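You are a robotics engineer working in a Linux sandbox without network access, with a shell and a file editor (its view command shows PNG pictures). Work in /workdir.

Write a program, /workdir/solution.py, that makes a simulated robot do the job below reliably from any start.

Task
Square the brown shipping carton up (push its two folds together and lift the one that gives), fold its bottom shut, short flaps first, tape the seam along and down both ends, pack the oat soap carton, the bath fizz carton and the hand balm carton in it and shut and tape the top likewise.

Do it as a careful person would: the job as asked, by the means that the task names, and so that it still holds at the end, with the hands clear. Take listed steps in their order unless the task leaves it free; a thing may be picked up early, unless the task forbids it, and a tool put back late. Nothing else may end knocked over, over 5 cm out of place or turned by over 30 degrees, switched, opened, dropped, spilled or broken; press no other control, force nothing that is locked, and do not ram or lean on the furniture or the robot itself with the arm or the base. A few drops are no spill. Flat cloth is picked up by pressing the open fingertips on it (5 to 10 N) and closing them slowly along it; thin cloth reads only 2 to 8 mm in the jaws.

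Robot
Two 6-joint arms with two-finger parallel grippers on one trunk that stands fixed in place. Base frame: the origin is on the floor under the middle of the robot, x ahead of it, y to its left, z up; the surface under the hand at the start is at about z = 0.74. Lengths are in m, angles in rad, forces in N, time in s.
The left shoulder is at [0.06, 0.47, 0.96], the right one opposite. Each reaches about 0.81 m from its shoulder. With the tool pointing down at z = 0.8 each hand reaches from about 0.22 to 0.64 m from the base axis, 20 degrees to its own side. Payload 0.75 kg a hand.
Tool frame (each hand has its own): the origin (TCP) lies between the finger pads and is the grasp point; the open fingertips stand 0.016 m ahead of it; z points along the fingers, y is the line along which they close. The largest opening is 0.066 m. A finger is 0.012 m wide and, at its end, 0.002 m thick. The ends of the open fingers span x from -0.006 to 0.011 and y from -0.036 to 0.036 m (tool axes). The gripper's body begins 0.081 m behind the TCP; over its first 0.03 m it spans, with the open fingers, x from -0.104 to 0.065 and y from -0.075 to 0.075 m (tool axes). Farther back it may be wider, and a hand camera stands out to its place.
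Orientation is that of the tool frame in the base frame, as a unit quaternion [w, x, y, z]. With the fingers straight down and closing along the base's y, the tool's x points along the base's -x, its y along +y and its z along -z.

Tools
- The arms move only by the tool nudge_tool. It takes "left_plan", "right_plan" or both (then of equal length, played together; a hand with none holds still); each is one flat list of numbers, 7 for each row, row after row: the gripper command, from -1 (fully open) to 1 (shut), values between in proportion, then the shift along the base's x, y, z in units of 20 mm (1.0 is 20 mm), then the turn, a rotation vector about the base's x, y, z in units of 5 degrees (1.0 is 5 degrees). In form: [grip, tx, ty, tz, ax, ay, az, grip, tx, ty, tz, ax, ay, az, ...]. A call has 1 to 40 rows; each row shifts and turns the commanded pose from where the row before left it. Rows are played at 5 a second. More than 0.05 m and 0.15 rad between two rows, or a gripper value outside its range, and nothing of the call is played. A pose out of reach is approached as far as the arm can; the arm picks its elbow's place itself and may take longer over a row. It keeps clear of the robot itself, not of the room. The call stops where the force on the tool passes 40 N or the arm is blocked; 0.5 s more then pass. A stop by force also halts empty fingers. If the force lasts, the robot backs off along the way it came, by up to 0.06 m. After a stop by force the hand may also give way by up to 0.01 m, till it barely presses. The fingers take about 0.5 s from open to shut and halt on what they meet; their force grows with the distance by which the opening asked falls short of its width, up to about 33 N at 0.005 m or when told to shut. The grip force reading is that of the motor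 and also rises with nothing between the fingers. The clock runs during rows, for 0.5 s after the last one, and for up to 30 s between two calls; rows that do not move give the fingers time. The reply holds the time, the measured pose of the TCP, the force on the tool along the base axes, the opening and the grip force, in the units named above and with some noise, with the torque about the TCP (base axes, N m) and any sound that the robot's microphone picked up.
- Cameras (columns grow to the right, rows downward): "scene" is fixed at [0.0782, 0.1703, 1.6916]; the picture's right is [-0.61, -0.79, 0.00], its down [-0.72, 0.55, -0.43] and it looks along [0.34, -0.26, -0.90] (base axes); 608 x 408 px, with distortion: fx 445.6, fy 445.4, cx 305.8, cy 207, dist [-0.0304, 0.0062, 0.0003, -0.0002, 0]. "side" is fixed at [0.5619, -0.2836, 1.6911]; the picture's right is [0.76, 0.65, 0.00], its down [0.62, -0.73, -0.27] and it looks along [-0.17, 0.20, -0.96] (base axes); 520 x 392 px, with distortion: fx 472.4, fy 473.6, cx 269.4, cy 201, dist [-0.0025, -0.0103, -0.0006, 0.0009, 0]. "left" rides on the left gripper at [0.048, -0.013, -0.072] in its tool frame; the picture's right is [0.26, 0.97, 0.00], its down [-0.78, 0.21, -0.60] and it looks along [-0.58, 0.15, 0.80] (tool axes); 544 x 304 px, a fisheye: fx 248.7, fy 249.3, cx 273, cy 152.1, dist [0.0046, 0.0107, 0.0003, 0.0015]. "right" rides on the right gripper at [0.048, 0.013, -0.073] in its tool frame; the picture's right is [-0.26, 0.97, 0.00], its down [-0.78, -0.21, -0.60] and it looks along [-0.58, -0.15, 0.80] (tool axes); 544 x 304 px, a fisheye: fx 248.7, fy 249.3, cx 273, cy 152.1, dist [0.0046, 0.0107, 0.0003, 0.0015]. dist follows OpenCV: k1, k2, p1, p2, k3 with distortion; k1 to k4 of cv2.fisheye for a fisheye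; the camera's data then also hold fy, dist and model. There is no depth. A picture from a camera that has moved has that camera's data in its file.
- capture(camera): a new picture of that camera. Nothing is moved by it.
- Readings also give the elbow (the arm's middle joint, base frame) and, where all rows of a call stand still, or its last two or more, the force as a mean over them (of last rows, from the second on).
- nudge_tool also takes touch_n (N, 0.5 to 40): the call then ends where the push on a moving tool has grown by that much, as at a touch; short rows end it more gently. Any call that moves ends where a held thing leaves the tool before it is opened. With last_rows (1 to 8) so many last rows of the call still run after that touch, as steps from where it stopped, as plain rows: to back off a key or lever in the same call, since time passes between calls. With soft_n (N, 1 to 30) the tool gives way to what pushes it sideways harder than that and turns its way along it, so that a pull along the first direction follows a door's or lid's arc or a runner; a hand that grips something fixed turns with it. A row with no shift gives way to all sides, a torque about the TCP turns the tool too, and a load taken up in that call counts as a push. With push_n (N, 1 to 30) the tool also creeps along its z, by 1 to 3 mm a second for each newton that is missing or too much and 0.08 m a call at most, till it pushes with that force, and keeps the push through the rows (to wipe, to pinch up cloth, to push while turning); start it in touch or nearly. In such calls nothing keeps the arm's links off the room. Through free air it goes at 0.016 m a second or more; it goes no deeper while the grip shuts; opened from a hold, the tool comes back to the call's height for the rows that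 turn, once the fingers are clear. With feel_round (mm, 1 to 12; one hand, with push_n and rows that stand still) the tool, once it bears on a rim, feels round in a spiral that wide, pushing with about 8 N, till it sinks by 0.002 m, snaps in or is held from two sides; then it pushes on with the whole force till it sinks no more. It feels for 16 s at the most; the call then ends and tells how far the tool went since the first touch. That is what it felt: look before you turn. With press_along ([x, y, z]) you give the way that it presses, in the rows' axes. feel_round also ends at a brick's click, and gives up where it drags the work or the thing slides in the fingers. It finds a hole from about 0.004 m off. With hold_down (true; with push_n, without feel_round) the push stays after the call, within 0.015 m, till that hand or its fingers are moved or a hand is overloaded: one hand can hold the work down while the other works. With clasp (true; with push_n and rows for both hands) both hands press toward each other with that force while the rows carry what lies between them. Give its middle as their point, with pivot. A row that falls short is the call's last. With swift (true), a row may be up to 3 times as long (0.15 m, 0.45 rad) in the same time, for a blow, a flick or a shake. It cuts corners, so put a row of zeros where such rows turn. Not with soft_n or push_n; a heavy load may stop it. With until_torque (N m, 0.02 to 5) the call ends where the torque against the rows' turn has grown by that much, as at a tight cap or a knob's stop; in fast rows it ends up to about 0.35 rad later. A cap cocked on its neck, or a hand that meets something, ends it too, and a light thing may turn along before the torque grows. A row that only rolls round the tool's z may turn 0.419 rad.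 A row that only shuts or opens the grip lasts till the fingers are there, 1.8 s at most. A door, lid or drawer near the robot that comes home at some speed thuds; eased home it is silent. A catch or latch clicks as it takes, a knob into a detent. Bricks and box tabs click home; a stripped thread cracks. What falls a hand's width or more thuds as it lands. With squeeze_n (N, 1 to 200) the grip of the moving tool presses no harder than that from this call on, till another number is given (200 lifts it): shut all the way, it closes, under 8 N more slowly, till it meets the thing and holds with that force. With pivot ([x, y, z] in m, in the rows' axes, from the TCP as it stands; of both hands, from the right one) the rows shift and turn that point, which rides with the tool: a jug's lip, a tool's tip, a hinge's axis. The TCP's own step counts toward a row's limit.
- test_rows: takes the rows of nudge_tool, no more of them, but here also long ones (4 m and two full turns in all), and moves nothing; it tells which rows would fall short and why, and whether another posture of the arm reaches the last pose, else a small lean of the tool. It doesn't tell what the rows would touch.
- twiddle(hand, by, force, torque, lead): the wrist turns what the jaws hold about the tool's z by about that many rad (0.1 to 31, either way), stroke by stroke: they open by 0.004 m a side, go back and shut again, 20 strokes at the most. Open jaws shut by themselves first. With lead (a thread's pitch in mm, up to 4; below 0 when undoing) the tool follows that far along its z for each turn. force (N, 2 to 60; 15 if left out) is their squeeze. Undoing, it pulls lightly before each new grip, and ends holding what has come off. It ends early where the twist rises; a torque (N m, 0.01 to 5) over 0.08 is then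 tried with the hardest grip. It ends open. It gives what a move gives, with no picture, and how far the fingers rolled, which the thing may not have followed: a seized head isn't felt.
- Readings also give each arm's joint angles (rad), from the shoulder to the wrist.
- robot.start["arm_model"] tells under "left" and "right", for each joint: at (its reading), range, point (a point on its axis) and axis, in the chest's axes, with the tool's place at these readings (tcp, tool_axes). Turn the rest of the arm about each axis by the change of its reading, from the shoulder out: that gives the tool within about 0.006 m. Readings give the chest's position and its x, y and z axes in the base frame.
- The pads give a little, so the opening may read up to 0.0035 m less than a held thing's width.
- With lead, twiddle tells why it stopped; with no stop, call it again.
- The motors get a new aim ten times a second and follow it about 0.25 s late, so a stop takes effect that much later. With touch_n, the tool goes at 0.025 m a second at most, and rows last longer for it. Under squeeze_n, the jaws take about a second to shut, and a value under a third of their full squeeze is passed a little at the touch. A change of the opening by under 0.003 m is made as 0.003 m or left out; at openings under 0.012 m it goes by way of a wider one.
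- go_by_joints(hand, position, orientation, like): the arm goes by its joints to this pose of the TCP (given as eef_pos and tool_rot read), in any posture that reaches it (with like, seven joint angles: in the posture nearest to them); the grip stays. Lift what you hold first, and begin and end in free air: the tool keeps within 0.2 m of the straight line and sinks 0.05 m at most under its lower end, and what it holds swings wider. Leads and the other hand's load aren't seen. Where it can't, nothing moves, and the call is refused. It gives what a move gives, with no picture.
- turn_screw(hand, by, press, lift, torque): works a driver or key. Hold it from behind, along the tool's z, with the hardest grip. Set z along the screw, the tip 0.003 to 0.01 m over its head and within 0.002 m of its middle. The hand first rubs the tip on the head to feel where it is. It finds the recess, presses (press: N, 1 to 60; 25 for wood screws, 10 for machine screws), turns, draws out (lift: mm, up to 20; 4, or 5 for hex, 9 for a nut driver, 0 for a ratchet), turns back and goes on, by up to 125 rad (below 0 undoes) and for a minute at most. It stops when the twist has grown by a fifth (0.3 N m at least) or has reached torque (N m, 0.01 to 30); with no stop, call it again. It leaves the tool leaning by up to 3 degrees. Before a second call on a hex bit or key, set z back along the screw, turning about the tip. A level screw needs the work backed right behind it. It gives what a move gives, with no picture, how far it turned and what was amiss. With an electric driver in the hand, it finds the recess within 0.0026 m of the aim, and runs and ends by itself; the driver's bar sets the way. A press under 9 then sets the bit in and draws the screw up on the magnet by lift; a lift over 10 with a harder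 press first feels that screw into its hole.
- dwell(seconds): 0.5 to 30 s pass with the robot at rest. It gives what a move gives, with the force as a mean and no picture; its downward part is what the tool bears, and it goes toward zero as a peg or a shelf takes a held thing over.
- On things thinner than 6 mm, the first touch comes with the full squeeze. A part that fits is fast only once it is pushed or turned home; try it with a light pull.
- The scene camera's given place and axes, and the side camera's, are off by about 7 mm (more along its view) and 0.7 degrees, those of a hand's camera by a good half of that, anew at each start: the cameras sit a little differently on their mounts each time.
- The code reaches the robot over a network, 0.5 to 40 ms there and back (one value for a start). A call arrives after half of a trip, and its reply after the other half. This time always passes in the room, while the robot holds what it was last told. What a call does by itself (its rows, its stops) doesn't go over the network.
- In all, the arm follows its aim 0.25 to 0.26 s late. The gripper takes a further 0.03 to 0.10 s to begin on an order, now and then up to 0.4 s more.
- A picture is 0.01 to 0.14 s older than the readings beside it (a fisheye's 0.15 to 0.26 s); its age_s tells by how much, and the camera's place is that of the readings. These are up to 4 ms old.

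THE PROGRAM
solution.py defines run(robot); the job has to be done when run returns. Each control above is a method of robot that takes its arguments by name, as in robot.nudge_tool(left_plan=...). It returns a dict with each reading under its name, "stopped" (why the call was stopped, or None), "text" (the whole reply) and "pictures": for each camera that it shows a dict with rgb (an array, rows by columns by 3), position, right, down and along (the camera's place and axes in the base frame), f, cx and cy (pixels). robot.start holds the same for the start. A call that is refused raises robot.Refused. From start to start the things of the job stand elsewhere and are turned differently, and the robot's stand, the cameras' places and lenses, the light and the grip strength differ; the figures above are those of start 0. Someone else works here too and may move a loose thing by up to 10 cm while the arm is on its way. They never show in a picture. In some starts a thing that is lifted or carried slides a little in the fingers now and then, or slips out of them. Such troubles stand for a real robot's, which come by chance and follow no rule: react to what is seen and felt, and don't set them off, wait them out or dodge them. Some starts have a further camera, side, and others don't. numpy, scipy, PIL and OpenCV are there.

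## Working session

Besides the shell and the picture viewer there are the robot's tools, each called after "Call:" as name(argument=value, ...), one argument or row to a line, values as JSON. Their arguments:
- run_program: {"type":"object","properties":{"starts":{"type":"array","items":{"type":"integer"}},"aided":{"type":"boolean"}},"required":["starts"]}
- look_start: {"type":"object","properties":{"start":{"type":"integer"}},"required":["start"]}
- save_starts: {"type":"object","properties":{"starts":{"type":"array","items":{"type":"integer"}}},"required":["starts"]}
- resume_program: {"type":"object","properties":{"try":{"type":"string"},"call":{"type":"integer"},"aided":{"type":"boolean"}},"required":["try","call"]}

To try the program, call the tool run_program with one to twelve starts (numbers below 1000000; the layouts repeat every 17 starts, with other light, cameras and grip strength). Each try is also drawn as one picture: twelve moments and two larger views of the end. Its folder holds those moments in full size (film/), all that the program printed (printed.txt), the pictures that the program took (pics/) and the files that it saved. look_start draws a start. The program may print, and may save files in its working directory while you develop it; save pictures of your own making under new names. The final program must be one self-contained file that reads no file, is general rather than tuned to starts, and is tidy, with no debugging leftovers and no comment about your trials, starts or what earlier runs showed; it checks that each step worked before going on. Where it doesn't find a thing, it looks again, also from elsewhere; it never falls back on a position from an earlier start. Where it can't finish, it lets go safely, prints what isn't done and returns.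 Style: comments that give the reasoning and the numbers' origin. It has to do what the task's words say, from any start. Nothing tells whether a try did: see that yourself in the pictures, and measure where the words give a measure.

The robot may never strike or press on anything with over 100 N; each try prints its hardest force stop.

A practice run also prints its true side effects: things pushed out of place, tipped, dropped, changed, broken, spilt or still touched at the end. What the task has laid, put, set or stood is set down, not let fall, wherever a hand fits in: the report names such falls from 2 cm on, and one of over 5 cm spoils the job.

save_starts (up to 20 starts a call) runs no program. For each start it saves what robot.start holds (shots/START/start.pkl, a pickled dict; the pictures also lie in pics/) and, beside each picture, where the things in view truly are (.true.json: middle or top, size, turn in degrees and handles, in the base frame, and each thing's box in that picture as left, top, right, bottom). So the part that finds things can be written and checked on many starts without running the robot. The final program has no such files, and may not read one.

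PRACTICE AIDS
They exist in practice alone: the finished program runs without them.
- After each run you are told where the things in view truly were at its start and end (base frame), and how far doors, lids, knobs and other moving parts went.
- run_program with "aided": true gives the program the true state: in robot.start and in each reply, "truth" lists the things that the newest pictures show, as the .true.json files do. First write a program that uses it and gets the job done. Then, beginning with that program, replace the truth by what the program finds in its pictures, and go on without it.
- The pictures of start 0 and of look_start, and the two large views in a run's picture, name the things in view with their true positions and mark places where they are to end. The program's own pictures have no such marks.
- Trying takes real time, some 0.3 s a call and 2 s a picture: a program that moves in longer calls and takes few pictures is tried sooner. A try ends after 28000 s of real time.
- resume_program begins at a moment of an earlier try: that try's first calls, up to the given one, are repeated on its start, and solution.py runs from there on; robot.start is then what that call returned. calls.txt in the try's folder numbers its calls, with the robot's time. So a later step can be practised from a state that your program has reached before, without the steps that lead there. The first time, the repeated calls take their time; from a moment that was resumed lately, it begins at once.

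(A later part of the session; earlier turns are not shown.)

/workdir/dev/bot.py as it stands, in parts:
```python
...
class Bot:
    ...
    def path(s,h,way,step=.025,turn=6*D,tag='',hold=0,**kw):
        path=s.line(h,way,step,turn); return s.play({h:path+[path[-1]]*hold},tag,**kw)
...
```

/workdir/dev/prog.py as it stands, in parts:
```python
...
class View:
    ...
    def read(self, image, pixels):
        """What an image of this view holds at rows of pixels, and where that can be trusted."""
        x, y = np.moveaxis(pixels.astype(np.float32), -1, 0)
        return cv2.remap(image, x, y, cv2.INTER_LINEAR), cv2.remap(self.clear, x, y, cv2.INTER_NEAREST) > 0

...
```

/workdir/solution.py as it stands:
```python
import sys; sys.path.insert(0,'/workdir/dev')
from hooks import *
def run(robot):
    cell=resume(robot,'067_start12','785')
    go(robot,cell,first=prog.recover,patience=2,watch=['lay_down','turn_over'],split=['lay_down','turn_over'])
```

Call:
resume_program(
  try="067_start12",
  call=786,
  aided=true,
)

```text
start 12: the program ran to its end; ended at 1667 s after 369 calls; force stops 0; side effects: none; picture: runs/090_start12/film.png
truly, at the start (base frame, m): brown shipping carton middle [0.453, -0.174, 0.742], turned -102.0 degrees; oat soap carton middle [0.42, 0.045, 0.764], turned -25.0 degrees; brown shipping carton inside top [0.41, -0.165, 0.818], turned -102.0 degrees; bath fizz carton middle [0.468, 0.113, 0.768], turned -25.0 degrees; hand balm carton middle [0.497, 0.188, 0.765], turned -25.0 degrees; brown shipping carton front bottom flap middle [0.366, -0.156, 0.742], turned to 0.0 degrees (shut 90.0, open 0.0); brown shipping carton left bottom flap middle [0.377, -0.122, 0.748], turned to 0.0 degrees (shut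 90.0, open 0.0); brown shipping carton left wall middle [0.46, -0.14, 0.748], turned to 2.0 degrees (shut 90.0, open 0.0); brown shipping carton back bottom flap middle [0.335, -0.303, 0.751], turned to 0.0 degrees (shut 90.0, open 0.0); brown shipping carton back wall middle [0.422, -0.321, 0.751], turned to 178.0 degrees (shut 90.0, open 0.0); brown shipping carton left top flap middle [0.543, -0.157, 0.748], turned to 0.0 degrees (shut 90.0, open 0.0); brown shipping carton front top flap middle [0.54, -0.192, 0.742], turned to 0.0 degrees (shut 90.0, open 0.0); green work board middle [0.462, 0.114, 0.744], turned -25.0 degrees; brown shipping carton back top flap middle [0.509, -0.339, 0.751], turned to 0.0 degrees (shut 90.0, open 0.0); carton leaflet middle [0.766, -0.213, 0.873], turned -106.0 degrees
truly, at the end (base frame, m): brown shipping carton middle [0.429, -0.078, 0.792], turned -36.0 degrees; oat soap carton middle [0.378, -0.1, 0.762], turned 51.0 degrees; brown shipping carton inside top [0.384, -0.139, 0.748], turned -36.0 degrees; bath fizz carton middle [0.417, -0.143, 0.766], turned 56.0 degrees; hand balm carton middle [0.383, -0.133, 0.799], turned 56.0 degrees; brown shipping carton back top flap middle [0.365, -0.174, 0.843], turned to 90.3 degrees (shut 90.0, open 0.0); brown shipping carton back wall middle [0.342, -0.204, 0.792], turned to 92.1 degrees (shut 90.0, open 0.0); brown shipping carton left top flap middle [0.327, -0.096, 0.839], turned to 90.3 degrees (shut 90.0, open 0.0); brown shipping carton front top flap middle [0.407, -0.108, 0.843], turned to 90.3 degrees (shut 90.0, open 0.0); brown shipping carton back bottom flap middle [0.365, -0.174, 0.742], turned to 90.0 degrees (shut 90.0, open 0.0); red tape gun middle [0.568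, -0.608, 0.769], turned 4.0 degrees
truly, parts that move: brown shipping carton front bottom flap turns from 90 (shut) to 0 (open) degrees: 0 at the start, 0 to 90.5 on the way, 90 at the end; brown shipping carton left bottom flap turns from 90 (shut) to 0 (open) degrees: 0 at the start, 0 to 157.7 on the way, 89.7 at the end; brown shipping carton left wall turns from 90 (shut) to 0 (open) degrees: 2 at the start, 2 to 135 on the way, 87.9 at the end; brown shipping carton back bottom flap turns from 90 (shut) to 0 (open) degrees: 0 at the start, 0 to 90.4 on the way, 90 at the end; brown shipping carton back wall turns from 90 (shut) to 0 (open) degrees: 178 at the start, 45 to 178 on the way, 92.1 at the end; brown shipping carton left top flap turns from 90 (shut) to 0 (open) degrees: 0 at the start, -0.9 to 158 on the way, 90.3 at the end; brown shipping carton front top flap turns from 90 (shut) to 0 (open) degrees: 0 at the start, -0.1 to 90.3 on the way, 90.3 at the end; brown shipping carton back top flap turns from 90 (shut) to 0 (open) degrees: 0 at the start, -1 to 90.4 on the way, 90.3 at the end
[#945 t1338] Trouble while closing its top: the tape gun slipped out of the right hand
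[#1153 t1667] The carton is packed and taped shut.
calls 1153 t 1667 wall 1802
```

```bash
cd /workdir; grep -n "^STEP\|PRINT\|^DID" runs/090_start12/log.txt | cut -c1-110; G="s/zzz//" W=400 ./sf 090_start12 786 1000 | grep "turn_over\|lay_down\|take_gun\|tip_over\|REFUSED" | cut -c1-130; grep -o "red \[[^]]*\] y[-0-9]* t[-0-9]*" runs/090_start12/log.txt | uniq | head -40
```

```text
2:STEP first recover wall 1073s
33:STEP closing its top close wall 1102s
118:DID fold
183:PRINT Trouble while closing its top: the tape gun slipped out of the right hand
186:STEP closing its top recover wall 1374s
217:STEP closing its top close wall 1404s
304:DID fold
328:DID fetch_gun
369:DID run_tape
408:STEP closing its top close wall 1791s
418:STEP clearing the hands <lambda> wall 1798s
425:PRINT The carton is packed and taped shut.
#891 nu turn_over:1931 t1270 r[461 -295 912] e[1 1 1][0 0 -0] F[-1 -1 0] w50 
#895 nu turn_over:1932 t1276 r[548 -535 777] e[0 -1 1][0 0 0] F[-1 1 1] w50 
#897 nu turn_over:1933 t1277 r[548 -535 776] e[0 -1 0][0 0 0] F[-2 1 1] w50 
#899 nu turn_over:1934 t1279 r[548 -535 747] e[0 -1 1][0 0 -0] F[0 0 0] w50 
#901 nu take_gun:1946 t1280 r[548 -532 746] e[0 2 -1][0 0 0] F[-2 0 1] w50 
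#902 nu take_gun:1946 t1281 r[547 -532 746] e[-1 1 -1][0 0 0] F[-2 1 0] w50 
#903 nu take_gun:1947 t1284 r[547 -532 746] e[-1 1 -1][0 0 0] F[-2 0 0] w22 
#904 nu turn_over:1936 t1287 r[444 -519 800] e[-3 1 -6][0 1 0] F[3 -1 -4] w22 
#906 nu turn_over:1936 t1293 r[448 -521 1.041] e[1 -1 -5][0 1 0] F[1 -1 -5] w22 
#908 nu turn_over:1937 t1294 r[448 -521 1.041] e[1 -1 -5][0 1 0] F[2 0 -4] w22 
#911 nu lay_down:1903 t1298 r[603 -654 993] e[-2 -2 4][0 0 -0] F[1 -1 -3] w22 
#913 nu lay_down:1903 t1299 r[580 -635 977] e[5 -2 14][-2 -2 1] F[1 -1 2] w22 
#915 nu lay_down:1903 t1301 r[538 -610 939] e[3 -1 8][-1 -1 1] F[3 -1 -2] w22 
#917 nu lay_down:1905 t1304 r[494 -585 883] e[-2 1 -1][0 0 1] F[1 0 -0] w22 
#919 nu lay_down:1905 t1306 r[467 -567 823] e[1 0 1][0 0 0] F[0 0 2] w22 
#921 nu lay_down:1905 t1309 r[455 -558 761] e[4 0 6][0 -1 0] F[-7 3 12] w22 
#923 nu lay_down:1908 t1310 r[453 -558 758] e[3 0 3][0 0 0] F[-1 0 0] w50 
#925 nu lay_down:1909 t1313 r[451 -558 843] e[0 0 -2][0 0 0] F[0 0 -2] w50 
#943 nu take_gun:1946 t1335 r[519 -600 749] e[0 1 -2][0 0 0] F[1 -1 0] w50 
#944 nu take_gun:1946 t1336 r[518 -600 750] e[-1 1 -1][0 0 0] F[0 0 -1] w50 
#945 nu take_gun:1947 t1338 r[519 -600 750] e[0 1 -1][0 0 0] F[0 0 -1] w23 
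REFUSED fetch_gun:1986 the tape gun slipped out of the right hand
red [0.532, -0.423, 0.767] y103 t176
red [0.56, -0.614, 0.769] y-32 t0
red [0.491, -0.627, 0.769] y-26 t0
red [0.472, -0.629, 0.886] y-38 t33
red [0.567, -0.266, 0.951] y72 t93
red [0.568, -0.608, 0.769] y4 t0
```

View /workdir/runs/090_start12/film.png

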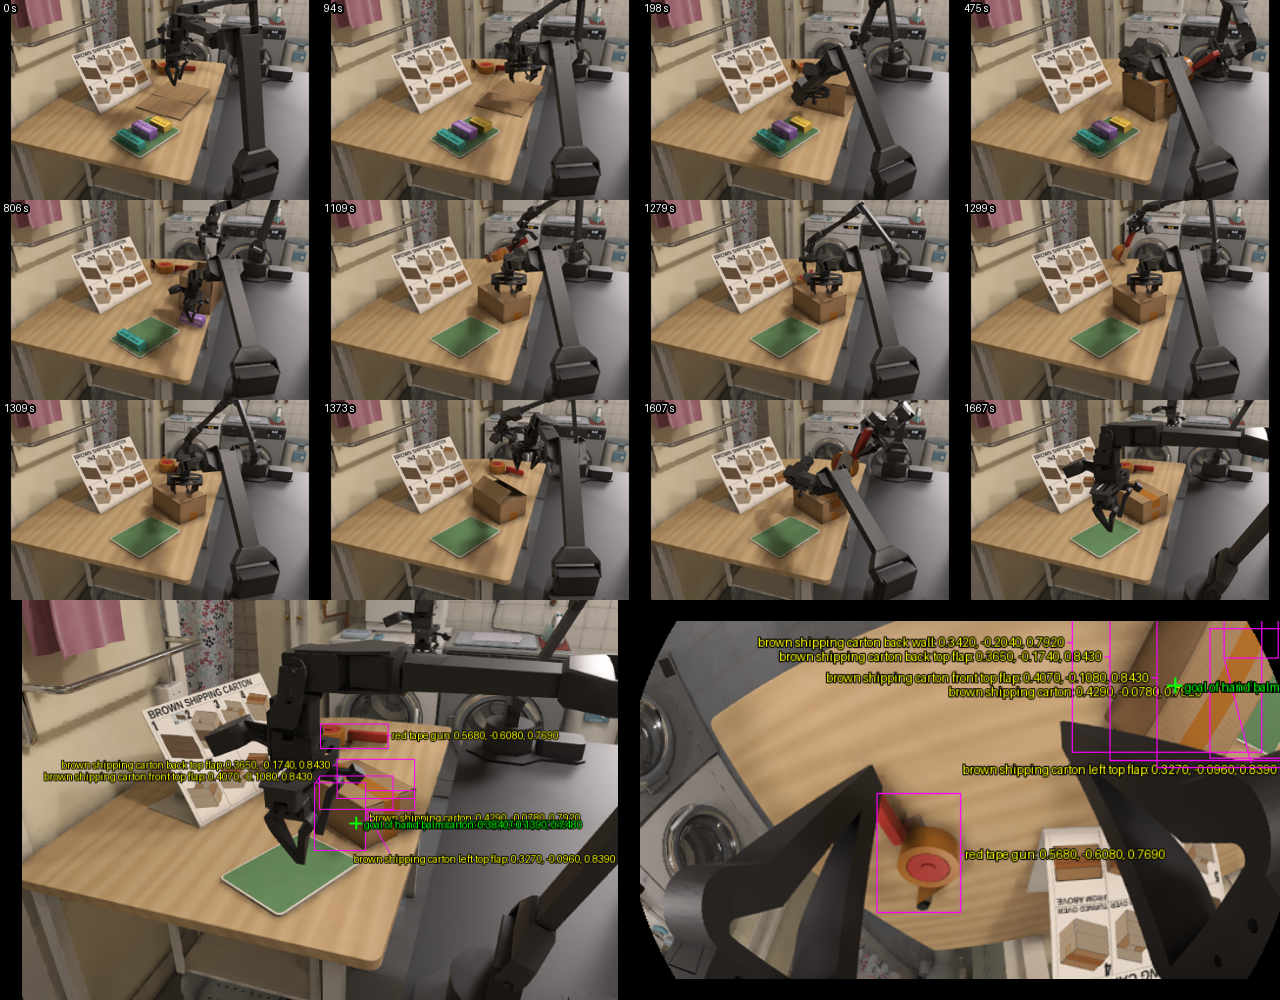

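```bash
cd /workdir; cat build.py; cat src/10_geometry.py; sed -n 75,170p src/30_camera.py
```

```text
#!/usr/bin/env python3
"""build.py final -> solution.py = src/*.py ; build.py -> only dev/prog.py"""
import glob,sys
s='\n\n\n'.join(open(f).read().strip('\n') for f in sorted(glob.glob('/workdir/src/*.py')))+'\n'
open('/workdir/dev/prog.py','w').write(s)
if sys.argv[1:]==['final']: open('/workdir/solution.py','w').write(s)
import itertools
import re
from collections import Counter
from dataclasses import dataclass, field, replace
from functools import partial

import cv2
import numpy as np
from scipy.ndimage import gaussian_filter, maximum_filter
from scipy.spatial import cKDTree
from scipy.spatial.transform import Rotation

# ======================================================================================
# Geometry. Lengths are in metres, angles in radians, forces in newtons.
# ======================================================================================

DEG = np.pi / 180
X, Y, Z = np.eye(3)
TABLE = 0.74  # the calibration is shifted so that the table top lies exactly here


class Trouble(Exception):
    """A step did not work; the text says what was seen or felt."""


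class Refusal(Trouble):
    """The robot did not take an order, and nothing has moved."""


def vec(*numbers):
    return np.array(numbers, float)


def length(v):
    return np.linalg.norm(v, axis=-1)


def unit(v):
    return v / length(v)[..., None]


def wrapped(angle, period=2 * np.pi):
    return (angle + period / 2) % period - period / 2


def turned(rotation_vector):
    return Rotation.from_rotvec(rotation_vector).as_matrix()


def turn_of(R):
    return Rotation.from_matrix(R).as_rotvec()


def turn_about(k, angle):
    """The turn about axis k, for one angle or an array of them."""
    R = np.zeros(np.shape(angle) + (3, 3))
    R[..., k, k], R[..., k - 1, k - 2], R[..., k - 2, k - 1] = 1, np.sin(angle), -np.sin(angle)
    R[..., k - 1, k - 1] = R[..., k - 2, k - 2] = np.cos(angle)
    return R


Rx, Ry, Rz = (partial(turn_about, k) for k in range(3))


def axes_from(z, x):
    """Axes with the given z, and x as near to the given one as can be."""
    z = unit(z)
    x = unit(x - z * (x @ z))
    return np.column_stack([x, np.cross(z, x), z])


DOWN = axes_from(-Z, -X)


def slanted(heading, slant, spin=0.0):
    """Tool axes for fingers that slant from straight down toward `heading` (degrees).

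    Without spin the fingers close along a level line; at 90 degrees, in the upright plane.
    """
    return Rz(heading * DEG) @ Ry(-slant * DEG) @ DOWN @ Rz(spin * DEG)


@dataclass(frozen=True)
class Frame:
    """A place and three axes. Called with local coordinates, it gives the point."""

    p: np.ndarray
    R: np.ndarray

    def __call__(self, *local):
        return self.p + self.R @ local

    def __matmul__(self, other):
        return Frame(self(*other.p), self.R @ other.R)

    def inverse(self):
        return Frame(-self.R.T @ self.p, self.R.T)

    def local(self, points):
        return (points - self.p) @ self.R

    def world(self, points):
        return points @ self.R.T + self.p

    @property
    def yaw(self):
        return np.arctan2(self.R[1, 0], self.R[0, 0])


def on_table(x, y, yaw, height=0.0):
    return Frame(vec(x, y, TABLE + height), Rz(yaw))


BASE = Frame(np.zeros(3), np.eye(3))


class Block:
    """A cuboid between two corners that are given in a frame."""

    def __init__(self, low, high, frame=BASE):
        self.half = np.subtract(high, low) / 2
        self.frame = Frame(frame(*(low + self.half)), frame.R)

    def distance(self, points):
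        """From each point to the surface; below zero inside."""
        d = np.abs(self.frame.local(points)) - self.half
        return length(np.maximum(d, 0)) + np.minimum(d.max(-1), 0)

    def skin(self, spacing=0.016):
        """Points all over the surface."""
        ticks = [np.linspace(-1, 1, int(2 * h / spacing) + 2) for h in self.half]
        grid = np.array(list(itertools.product(*ticks)))
        return self.frame.world(grid[np.abs(grid).max(1) == 1] * self.half)


def clearance(points, blocks):
    """The least distance of the points from the blocks; exact only under 0.05 m."""
    low, high = points.min(0), points.max(0)
    middle, radius = (low + high) / 2, length(high - low) / 2
    near = [b for b in blocks if b.distance(middle) < radius + 0.05]
    return min([0.05] + [b.distance(points).min() for b in near])
        points, looks = sift.detectAndCompute(cv2.cvtColor(view.rgb, cv2.COLOR_RGB2GRAY), mask)
        if len(points) > 10:
            found.append((view, view.bearings(np.array([p.pt for p in points])),
                          np.sqrt(looks / looks.sum(1, keepdims=True))))
    return found


def matches(first, second, gate, ratio):
    """Bearings of features that look alike and whose rays pass within `gate` rad of each other."""
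    (a, bearings_a, looks_a), (b, bearings_b, looks_b) = first, second
    rays_a, rays_b, base = bearings_a @ a.eye.R.T, bearings_b @ b.eye.R.T, unit(b.eye.p - a.eye.p)
    normals = unit(np.cross(base, rays_a))
    meet = ((np.abs(normals @ rays_b.T) < gate) & (np.cross(normals, base) @ rays_b.T > 0)
            & ((rays_a @ base)[:, None] > rays_b @ base - gate))
    unlike = np.sqrt(np.maximum(2 - 2 * np.where(meet, looks_a @ looks_b.T, 0), 0))
    rows = np.arange(len(unlike))
    best, second_best = np.argpartition(unlike, 1, axis=1)[:, :2].T
    good = ((unlike[rows, best] < np.minimum(0.42, ratio * unlike[rows, second_best]))
            & (unlike.argmin(0)[best] == rows))
    return bearings_a[good], bearings_b[best[good]]


def calibrate(rig, views):
    """Find both arms' errors from the rule that two rays to one feature must meet.

    The readings are off by degrees at the wrist, which is centimetres at the fingertips, but
    mostly as constant offsets of the joints. Returns the features' places.
    """
    found = [f for arm in rig.arms for f in features([v for v in views if v.arm is arm])]
    # How large the errors are expected to be, after the robot's description.
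    prior = np.tile(np.repeat([1.2 * DEG, 3 * DEG, 0.0025, 0.3 * DEG, 0.004], 3), 2)

    def leverage(view):
        """How the camera's place and turn change with each of the 30 errors."""
        own = np.hstack([view.arm.jacobian(view.angles + view.arm.errors[:6], view.eye.p),
                         np.kron(np.eye(2), view.hand.R), np.eye(6, 3)])
        return np.hstack([own * (view.arm is arm) for arm in rig.arms])

    # Each round matches anew within a narrower gate, and tolerates ever smaller misses (rad).
    for gate, ratio, tolerances in ((0.2, 0.72, np.geomspace(0.06, 0.004, 10)),
                                    (0.02, 0.75, np.geomspace(0.008, 0.003, 4)),
                                    (0.008, 0.8, np.geomspace(0.003, 0.002, 4))):
        pairs = [(a[0], b[0], *matches(a, b, gate, ratio)) for a, b in itertools.combinations(found, 2)
                 if length(a[0].eye.p - b[0].eye.p) > 0.03]
        pairs = [pair for pair in pairs if len(pair[2]) >= 5]
        if len(pairs) < len(views):
            raise Trouble("too few features to calibrate the arms")
        for tolerance in tolerances:
            errors = np.concatenate([arm.errors for arm in rig.arms])
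            normal, slope, places = np.diag(prior ** -2), errors / prior ** 2, []
            levers = {view: leverage(view) for view in views}
            for first, second, a, b in pairs:
                a, b, base = a @ first.eye.R.T, b @ second.eye.R.T, second.eye.p - first.eye.p
                na, nb, ab = np.cross(base, a), np.cross(base, b), np.cross(a, b)
                size = np.hypot(length(na), length(nb))[:, None]
                miss = (ab @ base)[:, None] / size
                by_base = ab - miss * (np.cross(a, na) + np.cross(b, nb)) / size
                by_a = np.cross(a, -nb - miss * np.cross(na, base) / size)
                by_b = np.cross(b, na - miss * np.cross(nb, base) / size)
                J = (np.hstack([-by_base, by_a]) @ levers[first] + np.hstack([by_base, by_b]) @ levers[second]) / size
                weighted = J / (1 + (miss / tolerance) ** 2) ** 2 / (3 * tolerance) ** 2
                normal, slope = normal + weighted.T @ J, slope + weighted.T @ miss[:, 0]
                sure = (np.abs(miss[:, 0]) < tolerance) & (length(ab) > 0.15)
                places.append((first.eye.p + a * ((nb * ab).sum(1) / length(ab) ** 2)[:, None])[sure])
            rig.left.errors, rig.right.errors = np.split(errors - np.linalg.solve(normal, slope), 2)
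            for view in views:
                view.place()
    return np.vstack(places)


# Camera place, spot looked at on the table, and roll in degrees. The set swings every joint
# widely, as the calibration needs, and stays 0.16 m above the table. It shows the goods
# (left), the carton (middle) and the tape gun (right) from at least three sides each.
SURVEY = {
    "left": ((0.21, 0.34, 1.16, 0.43, 0.19, 70), (0.28, 0.39, 0.98, 0.47, -0.16, 80),
             (0.45, 0.40, 0.99, 0.49, -0.06, 30), (0.25, 0.31, 0.96, 0.51, -0.20, -70),
             (0.32, 0.11, 0.98, 0.46, -0.22, -70), (0.35, 0.07, 1.03, 0.51, -0.16, -70),
             (0.39, -0.04, 1.11, 0.45, -0.21, 80), (0.38, 0.03, 1.11, 0.41, 0.13, 60),
             (0.30, 0.18, 1.16, 0.46, 0.16, -70)),
    "right": ((0.35, -0.04, 1.01, 0.47, -0.07, 10), (0.35, -0.15, 1.03, 0.49, -0.13, 80),
              (0.41, -0.13, 1.09, 0.53, -0.72, -70), (0.37, -0.27, 1.16, 0.57, -0.62, -50),
              (0.22, -0.28, 1.03, 0.50, -0.14, -80), (0.21, -0.35, 0.99, 0.52, -0.12, -80),
              (0.21, -0.53, 0.96, 0.55, -0.20, 80), (0.23, -0.60, 0.99, 0.49, -0.05, -30),
              (0.38, -0.60, 1.22, 0.53, -0.46, -70))}


def survey(rig, scatter=0.0):
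    """Look round with each hand in turn; `scatter` varies the places for a second round."""
    views = []
    for arm in rig.right, rig.left:
        rig.park(rig.other(arm))
        for *eye, x, y, roll in SURVEY[arm.name]:
            eye = eye + scatter * rig.random.uniform((-1, -1, 0), (0, 1, 1))
            rig.travel({arm: (looking(arm, eye, vec(x, y, TABLE), roll), 1)})
            views.append(View(rig, arm))
    return views
```

```bash
cd /workdir && ls && wc -l src/* && cat build.py && head -60 src/10_geometry.py
```

```text
build.py
dev
fm
lg
mont.py
pics
runs
sf
shots
solution.py
src
st
start0
t0.py
t1.py
v
vv
   141 src/10_geometry.py
   462 src/20_arm.py
   170 src/30_camera.py
   182 src/40_vision.py
   228 src/50_things.py
   225 src/55_cell.py
   134 src/60_moving.py
   147 src/62_squaring.py
   115 src/64_flaps.py
   307 src/66_taping.py
   218 src/68_packing.py
   100 src/80_job.py
  2429 total
#!/usr/bin/env python3
"""build.py final -> solution.py = src/*.py ; build.py -> only dev/prog.py"""
import glob,sys
s='\n\n\n'.join(open(f).read().strip('\n') for f in sorted(glob.glob('/workdir/src/*.py')))+'\n'
open('/workdir/dev/prog.py','w').write(s)
if sys.argv[1:]==['final']: open('/workdir/solution.py','w').write(s)
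import itertools
import re
from collections import Counter
from dataclasses import dataclass, field, replace
from functools import partial

import cv2
import numpy as np
from scipy.ndimage import gaussian_filter, maximum_filter
from scipy.spatial import cKDTree
from scipy.spatial.transform import Rotation

# ======================================================================================
# Geometry. Lengths are in metres, angles in radians, forces in newtons.
# ======================================================================================

DEG = np.pi / 180
X, Y, Z = np.eye(3)
TABLE = 0.74  # the calibration is shifted so that the table top lies exactly here


class Trouble(Exception):
    """A step did not work; the text says what was seen or felt."""


class Refusal(Trouble):
    """The robot did not take an order, and nothing has moved."""


def vec(*numbers):
    return np.array(numbers, float)


def length(v):
    return np.linalg.norm(v, axis=-1)


def unit(v):
    return v / length(v)[..., None]


def wrapped(angle, period=2 * np.pi):
    return (angle + period / 2) % period - period / 2


def turned(rotation_vector):
    return Rotation.from_rotvec(rotation_vector).as_matrix()


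def turn_of(R):
    return Rotation.from_matrix(R).as_rotvec()


def turn_about(k, angle):
    """The turn about axis k, for one angle or an array of them."""
    R = np.zeros(np.shape(angle) + (3, 3))
    R[..., k, k], R[..., k - 1, k - 2], R[..., k - 2, k - 1] = 1, np.sin(angle), -np.sin(angle)
    R[..., k - 1, k - 1] = R[..., k - 2, k - 2] = np.cos(angle)
    return R
```

```bash
cd /workdir && cat src/80_job.py
```

```text
# ======================================================================================
# The job
# ======================================================================================

def close(cell):
    """Fold and tape the upper end; or, if its flaps stay down by themselves, inspect the tape."""
    if cell.carton.flaps.min() > LEVEL and tape_holds(cell):
        return cell.sealed.append(cell.carton.posture)
    bring(cell, closing_needs(cell))
    if cell.carton.flaps[:2].min() < LEVEL and cell.carton.flaps[2:].max() < 15 * DEG:
        tuck(cell)
    fold(cell)
    fetch_gun(cell)
    run_tape(cell)
    return_gun(cell)
    locate(cell, cell.carton.but(taped=True))


def steps_left(cell):
    """What is still to do, judged by what was last seen: pairs of a description and a step."""
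    carton = cell.carton
    early = carton is None or carton.posture in ("flat", "lying")
    steps = (("finding the things", take_stock, carton is None),
             ("squaring the carton up", square, early and (not carton or carton.posture == "flat" or abs(carton.skew) > 8 * DEG)),
             ("standing it on its top", roll, early),
             ("closing its bottom", close, "bottom up" not in cell.sealed),
             ("turning it over", roll, early or carton.posture != "upright"),
             *((f"packing the {name}", partial(pack, name=name), name not in cell.packed) for name in GOODS),
             ("closing its top", close, "upright" not in cell.sealed),
             ("putting the tape gun back", tidy_gun, cell.home is not None))
    return [(what, step) for what, step, due in steps if due]


def back_off(cell):
    """Take all force off, draw both hands back and up, and put back what they hold."""
    ways = {}
    for arm in cell.arms:
        arm.bias = np.zeros(6)
        pinching = arm.held is None and arm.gap > arm.aim.gap + 0.003
        here = Aim(arm.tip, arm.frame.R, min(WIDEST, arm.gap + 0.015) if pinching else arm.aim.gap)
        out = np.zeros(3)
        if cell.carton:
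            # A hand at a wall's outside leaves it sideways first; any other goes straight up.
            point = cell.carton.frame.local(arm.frame(*arm.contact))
            out = cell.carton.frame.R @ (np.sign(point) * (np.abs(point) > (HALF_LENGTH - 0.004, HALF_WIDTH - 0.004, np.inf)))
        ways[arm] = [here, here.shifted(0.02 * out + 0.005 * Z),
                     here.shifted(0.02 * out + np.clip(TABLE + 0.24 - arm.frame(*arm.contact)[2], 0.005, 0.2) * Z)]
    cell.move(ways, step=0.01)
    for arm in cell.arms:
        if arm.put_back:
            arm.put_back()


def possible_states(cell):
    """What the carton may look like after a step that went wrong."""
    carton, frame, skew = cell.carton, cell.carton.frame, cell.carton.skew
    if carton.posture in ("flat", "lying"):
        return [carton, Carton(frame), Carton(frame, "bottom up", skew=skew),
                *(Carton(frame, "lying", skew=angle * DEG) for angle in (5, 20, 35, 50, 65))]
    if cell.sealed and carton.posture != "upright":
        return shut_postures(frame)
    flaps = (0, 0, 0, 0), (60, 60, 0, 0), (90, 90, 0, 0), (90, 90, 25, 25), (90, 90, 53, 53)  # let go, long flaps rise to 53
    states = [carton, *(Carton(frame, carton.posture, DEG * vec(*angles), skew) for angles in flaps)]
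    if carton.flaps[2:].min() > 70 * DEG:  # the long flaps were down, so tape may hold them
        states += [Carton(frame, carton.posture, SHUT, skew, taped) for taped in (False, True)]
    return states


def recover(cell):
    back_off(cell)
    if cell.carton:
        locate(cell, *possible_states(cell))
    if cell.home:
        spot_gun(cell)


def attempt(what, step, cell):
    """Whether a step went through. A fit to pictures that show too little ends in a ValueError."""
    try:
        step(cell)
    except (Trouble, ValueError) as trouble:
        print(f"Trouble while {what}: {trouble}")
        return False
    return True


def run(robot):
    cell, rounds, in_order = Cell(robot), Counter(), True
    # After trouble, the next round goes to finding out how things stand.
    while steps_left(cell) and max(rounds.values(), default=0) < 14:
        what, step = steps_left(cell)[0]
        rounds[what] += 1
        in_order = attempt(what, step if in_order else recover, cell)
    for _ in range(3):
        in_order = in_order or attempt("letting go", back_off, cell)
        in_order = in_order and attempt("clearing the hands", lambda cell: cell.park(*cell.arms), cell)
        if in_order:
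            break
    undone = [what for what, _ in steps_left(cell)]
    print("Not done: " + "; ".join(undone) if undone else "The carton is packed and taped shut.")
```

```bash
cd /workdir && cat > src/05_head.py <<'EOF'
"""Set up a flat shipping carton, tape its bottom, pack three goods in it, shut and tape its top.

Two things shape the program. The arms are soft and their readings are off by millimetres and
degrees, so each arm keeps a model of its own sag and friction, and touches are used wherever a
millimetre counts. The cameras give no depth, so the carton, the tape gun and the goods are found
by fitting models of their edges to the pictures.

The job is a list of steps, each of which checks its own result. After any trouble the hands draw
back, the program looks at how things stand, and it goes on with the first step that is still due.
"""
EOF
cat > build.py <<'EOF'
#!/usr/bin/env python3
"""build.py final -> solution.py = src/*.py ; build.py -> only dev/prog.py"""
import glob,sys
parts=[open(f).read().strip('\n') for f in sorted(glob.glob('/workdir/src/*.py'))]
s=parts[0]+'\n\n'+'\n\n\n'.join(parts[1:])+'\n'
open('/workdir/dev/prog.py','w').write(s)
if sys.argv[1:]==['final']: open('/workdir/solution.py','w').write(s)
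EOF
./build.py final && python3 -c "
import ast,sys
ast.parse(open('solution.py').read())
sys.path.insert(0,'.')
import solution
print('ok')" && python3 -m pyflakes solution.py 2>&1 | head; grep -n "open(\|truth\|import " solution.py; wc solution.py
```

```text
ok
python3.13: No module named pyflakes
12:import itertools
13:import re
14:from collections import Counter
15:from dataclasses import dataclass, field, replace
16:from functools import partial
18:import cv2
19:import numpy as np
20:from scipy.ndimage import gaussian_filter, maximum_filter
21:from scipy.spatial import cKDTree
22:from scipy.spatial.transform import Rotation
1602:def prise_open(cell, stance):
1645:        prise_open(cell, stance)
  2462  16125 124383 solution.py
```

Call:
run_program(
  starts=[118,119,120,121,122,123,124,125,126,127,128,129],
)

```text
start 118: the program ran to its end; ended at 1216 s after 819 calls; force stops 1, the hardest at 67 N; side effects: none; picture: runs/091_start118/film.png
truly, at the start (base frame, m): brown shipping carton middle [0.347, -0.189, 0.742], turned -97.0 degrees; oat soap carton middle [0.523, 0.086, 0.764], turned 82.0 degrees; brown shipping carton inside top [0.303, -0.184, 0.818], turned -97.0 degrees; bath fizz carton middle [0.444, 0.112, 0.768], turned 82.0 degrees; hand balm carton middle [0.364, 0.119, 0.765], turned 82.0 degrees; green work board middle [0.445, 0.107, 0.744], turned 82.0 degrees; brown shipping carton back top flap middle [0.417, -0.349, 0.751], turned to 0.0 degrees (shut 90.0, open 0.0); brown shipping carton back wall middle [0.329, -0.338, 0.751], turned to 178.0 degrees (shut 90.0, open 0.0); carton leaflet middle [0.641, -0.271, 0.873], turned -98.0 degrees; brown shipping carton front top flap middle [0.435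, -0.2, 0.742], turned to 0.0 degrees (shut 90.0, open 0.0); brown shipping carton left top flap middle [0.436, -0.165, 0.748], turned to 0.0 degrees (shut 90.0, open 0.0); brown shipping carton left wall middle [0.351, -0.155, 0.748], turned to 2.0 degrees (shut 90.0, open 0.0); brown shipping carton left bottom flap middle [0.267, -0.144, 0.748], turned to 0.0 degrees (shut 90.0, open 0.0); brown shipping carton back bottom flap middle [0.24, -0.327, 0.751], turned to 0.0 degrees (shut 90.0, open 0.0); brown shipping carton front bottom flap middle [0.259, -0.178, 0.742], turned to 0.0 degrees (shut 90.0, open 0.0); red tape gun middle [0.469, -0.585, 0.769], turned -3.0 degrees
truly, at the end (base frame, m): brown shipping carton middle [0.422, -0.09, 0.792], turned -37.0 degrees; oat soap carton middle [0.369, -0.114, 0.762], turned -127.0 degrees; brown shipping carton inside top [0.376, -0.151, 0.748], turned -37.0 degrees; bath fizz carton middle [0.412, -0.154, 0.766], turned -127.0 degrees; hand balm carton middle [0.371, -0.152, 0.799], turned -127.0 degrees; brown shipping carton back top flap middle [0.352, -0.182, 0.843], turned to 90.5 degrees (shut 90.0, open 0.0); brown shipping carton back wall middle [0.329, -0.213, 0.792], turned to 90.1 degrees (shut 90.0, open 0.0); brown shipping carton right top flap middle [0.434, -0.196, 0.836], turned to 94.6 degrees (shut 90.0, open 0.0); red tape gun middle [0.479, -0.584, 0.769], turned -1.0 degrees; brown shipping carton front top flap middle [0.399, -0.121, 0.843], turned to 90.6 degrees (shut 90.0, open 0.0); brown shipping carton left top flap middle [0.317, -0.107, 0.836], turned to 94.5 degrees (shut 90.0, open 0.0); brown shipping carton back bottom flap middle [0.352, -0.182, 0.742], turned to 90.0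 degrees (shut 90.0, open 0.0); carton leaflet middle [0.641, -0.271, 0.873], turned -98.0 degrees; brown shipping carton left wall middle [0.286, -0.084, 0.792], turned to 89.9 degrees (shut 90.0, open 0.0)
truly, parts that move: brown shipping carton back top flap turns from 90 (shut) to 0 (open) degrees: 0 at the start, -2.9 to 90.8 on the way, 90.5 at the end; brown shipping carton back wall turns from 90 (shut) to 0 (open) degrees: 178 at the start, 45 to 178 on the way, 90.1 at the end; brown shipping carton front top flap turns from 90 (shut) to 0 (open) degrees: 0 at the start, -0.9 to 90.8 on the way, 90.6 at the end; brown shipping carton left top flap turns from 90 (shut) to 0 (open) degrees: 0 at the start, -0.7 to 154.1 on the way, 94.5 at the end; brown shipping carton left wall turns from 90 (shut) to 0 (open) degrees: 2 at the start, 2 to 135 on the way, 89.9 at the end; brown shipping carton left bottom flap turns from 90 (shut) to 0 (open) degrees: 0 at the start, 0 to 157.4 on the way, 89.7 at the end; brown shipping carton back bottom flap turns from 90 (shut) to 0 (open) degrees: 0 at the start, 0 to 91 on the way, 90 at the end; brown shipping carton front bottom flap turns from 90 (shut) to 0 (open) degrees: 0 at the start, 0 to 91.1 on the way, 90 at the end
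Trouble while closing its bottom: stopped in row 1 (right hand): the force on the tool passed its limit at 67 N (the readings are from after the stop); the commanded pose is now the measured one
The carton is packed and taped shut.

start 119: the program ran to its end; ended at 1491 s after 977 calls; force stops 0; side effects: none; picture: runs/091_start119/film.png
truly, at the start (base frame, m): brown shipping carton middle [0.375, -0.056, 0.742], turned -86.0 degrees; oat soap carton middle [0.446, 0.166, 0.764], turned 67.0 degrees; brown shipping carton inside top [0.331, -0.059, 0.818], turned -86.0 degrees; bath fizz carton middle [0.377, 0.212, 0.768], turned 67.0 degrees; hand balm carton middle [0.301, 0.239, 0.765], turned 67.0 degrees; green work board middle [0.377, 0.207, 0.744], turned 67.0 degrees; brown shipping carton front bottom flap middle [0.287, -0.062, 0.742], turned to 0.0 degrees (shut 90.0, open 0.0); brown shipping carton back bottom flap middle [0.297, -0.212, 0.751], turned to 0.0 degrees (shut 90.0, open 0.0); brown shipping carton left bottom flap middle [0.288, -0.027, 0.748], turned to 0.0 degrees (shut 90.0, open 0.0); brown shipping carton back wall middle [0.386, -0.206, 0.751], turned to 178.0 degrees (shut 90.0, open 0.0); brown shipping carton left wall middle [0.373, -0.021, 0.748], turned to 2.0 degrees (shut 90.0, open 0.0); brown shipping carton right bottom flap middle [0.304, -0.247, 0.744], turned to -0.0 degrees (shut 90.0, open 0.0); brown shipping carton right wall middle [0.388, -0.241, 0.744], turned to 2.0 degrees (shut 90.0, open 0.0); brown shipping carton front top flap middle [0.464, -0.05, 0.742], turned to 0.0 degrees (shut 90.0, open 0.0); brown shipping carton left top flap middle [0.458, -0.015, 0.748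], turned to 0.0 degrees (shut 90.0, open 0.0); brown shipping carton back top flap middle [0.475, -0.199, 0.751], turned to 0.0 degrees (shut 90.0, open 0.0)
truly, at the end (base frame, m): brown shipping carton middle [0.433, -0.089, 0.792], turned -36.0 degrees; oat soap carton middle [0.381, -0.112, 0.762], turned -126.0 degrees; brown shipping carton inside top [0.387, -0.151, 0.748], turned -36.0 degrees; bath fizz carton middle [0.42, -0.154, 0.766], turned -125.0 degrees; hand balm carton middle [0.388, -0.143, 0.799], turned -125.0 degrees; red tape gun middle [0.473, -0.468, 0.769], turned 10.0 degrees; brown shipping carton back top flap middle [0.368, -0.185, 0.843], turned to 90.2 degrees (shut 90.0, open 0.0); brown shipping carton back wall middle [0.346, -0.216, 0.792], turned to 92.2 degrees (shut 90.0, open 0.0); brown shipping carton right top flap middle [0.448, -0.198, 0.839], turned to 90.2 degrees (shut 90.0, open 0.0); brown shipping carton right wall middle [0.479, -0.219, 0.792], turned to 87.8 degrees (shut 90.0, open 0.0); green work board middle [0.377, 0.207, 0.744], turned 67.0 degrees; brown shipping carton left top flap middle [0.331, -0.108, 0.839], turned to 90.4 degrees (shut 90.0, open 0.0); brown shipping carton front top flap middle [0.41, -0.12, 0.843], turned to 90.3 degrees (shut 90.0, open 0.0); brown shipping carton back bottom flap middle [0.368, -0.185, 0.742], turned to 90.0 degrees (shut 90.0, open 0.0); brown shipping carton right bottom flap middle [0.448, -0.198, 0.745], turned to 89.7 degrees (shut 90.0, open 0.0); brown shipping carton left wall middle [0.299, -0.086, 0.792], turned to 87.8 degrees (shut 90.0, open 0.0)
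truly, parts that move: brown shipping carton front bottom flap turns from 90 (shut) to 0 (open) degrees: 0 at the start, 0 to 90.4 on the way, 90 at the end; brown shipping carton back bottom flap turns from 90 (shut) to 0 (open) degrees: 0 at the start, 0 to 90.4 on the way, 90 at the end; brown shipping carton left bottom flap turns from 90 (shut) to 0 (open) degrees: 0 at the start, 0 to 160.8 on the way, 89.7 at the end; brown shipping carton back wall turns from 90 (shut) to 0 (open) degrees: 178 at the start, 45 to 178 on the way, 92.2 at the end; brown shipping carton left wall turns from 90 (shut) to 0 (open) degrees: 2 at the start, 2 to 135 on the way, 87.8 at the end; brown shipping carton right bottom flap turns from 90 (shut) to 0 (open) degrees: -0 at the start, -0 to 160.2 on the way, 89.7 at the end; brown shipping carton right wall turns from 90 (shut) to 0 (open) degrees: 2 at the start, 2 to 135 on the way, 87.8 at the end; brown shipping carton front top flap turns from 90 (shut) to 0 (open) degrees: 0 at the start, 0 to 90.3 on the way, 90.3 at the end
The tape does not cover the seam and both ends.
The carton is packed and taped shut.

start 120: the program ran to its end; ended at 1362 s after 950 calls; force stops 1, the hardest at 40 N; side effects: none; picture: runs/091_start120/film.png
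truly, at the start (base frame, m): brown shipping carton middle [0.395, -0.142, 0.742], turned -52.0 degrees; oat soap carton middle [0.567, 0.205, 0.764], turned 145.0 degrees; brown shipping carton inside top [0.36, -0.17, 0.818], turned -52.0 degrees; bath fizz carton middle [0.507, 0.147, 0.768], turned 145.0 degrees; hand balm carton middle [0.465, 0.078, 0.765], turned 145.0 degrees; brown shipping carton left bottom flap middle [0.306, -0.167, 0.748], turned to 0.0 degrees (shut 90.0, open 0.0); brown shipping carton left wall middle [0.373, -0.115, 0.748], turned to 2.0 degrees (shut 90.0, open 0.0); brown shipping carton front bottom flap middle [0.325, -0.197, 0.742], turned to 0.0 degrees (shut 90.0, open 0.0); brown shipping carton back bottom flap middle [0.417, -0.315, 0.751], turned to 0.0 degrees (shut 90.0, open 0.0); brown shipping carton back wall middle [0.487, -0.261, 0.751], turned to 178.0 degrees (shut 90.0, open 0.0); brown shipping carton left top flap middle [0.44, -0.062, 0.748], turned to 0.0 degrees (shut 90.0, open 0.0); brown shipping carton front top flap middle [0.465, -0.088, 0.742], turned to 0.0 degrees (shut 90.0, open 0.0); brown shipping carton right bottom flap middle [0.442, -0.341, 0.744], turned to -0.0 degrees (shut 90.0, open 0.0); brown shipping carton right wall middle [0.509, -0.288, 0.744], turned to 2.0 degrees (shut 90.0, open 0.0); brown shipping carton back top flap middle [0.557, -0.206, 0.751], turned to 0.0 degrees (shut 90.0, open 0.0); green work board middle [0.513, 0.145, 0.744], turned 145.0 degrees
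truly, at the end (base frame, m): brown shipping carton middle [0.422, -0.078, 0.792], turned -35.0 degrees; oat soap carton middle [0.37, -0.102, 0.762], turned -124.0 degrees; brown shipping carton inside top [0.378, -0.14, 0.748], turned -35.0 degrees; bath fizz carton middle [0.409, -0.143, 0.766], turned -126.0 degrees; hand balm carton middle [0.375, -0.135, 0.799], turned -125.0 degrees; brown shipping carton back top flap middle [0.358, -0.174, 0.843], turned to 90.3 degrees (shut 90.0, open 0.0); brown shipping carton back wall middle [0.336, -0.205, 0.792], turned to 91.6 degrees (shut 90.0, open 0.0); brown shipping carton right top flap middle [0.439, -0.185, 0.839], turned to 90.4 degrees (shut 90.0, open 0.0); red tape gun middle [0.496, -0.616, 0.769], turned 5.0 degrees; brown shipping carton right wall middle [0.471, -0.206, 0.792], turned to 88.4 degrees (shut 90.0, open 0.0); brown shipping carton left top flap middle [0.319, -0.098, 0.839], turned to 90.6 degrees (shut 90.0, open 0.0); brown shipping carton front top flap middle [0.4, -0.109, 0.843], turned to 90.3 degrees (shut 90.0, open 0.0); brown shipping carton back bottom flap middle [0.358, -0.174, 0.742], turned to 90.0 degrees (shut 90.0, open 0.0)
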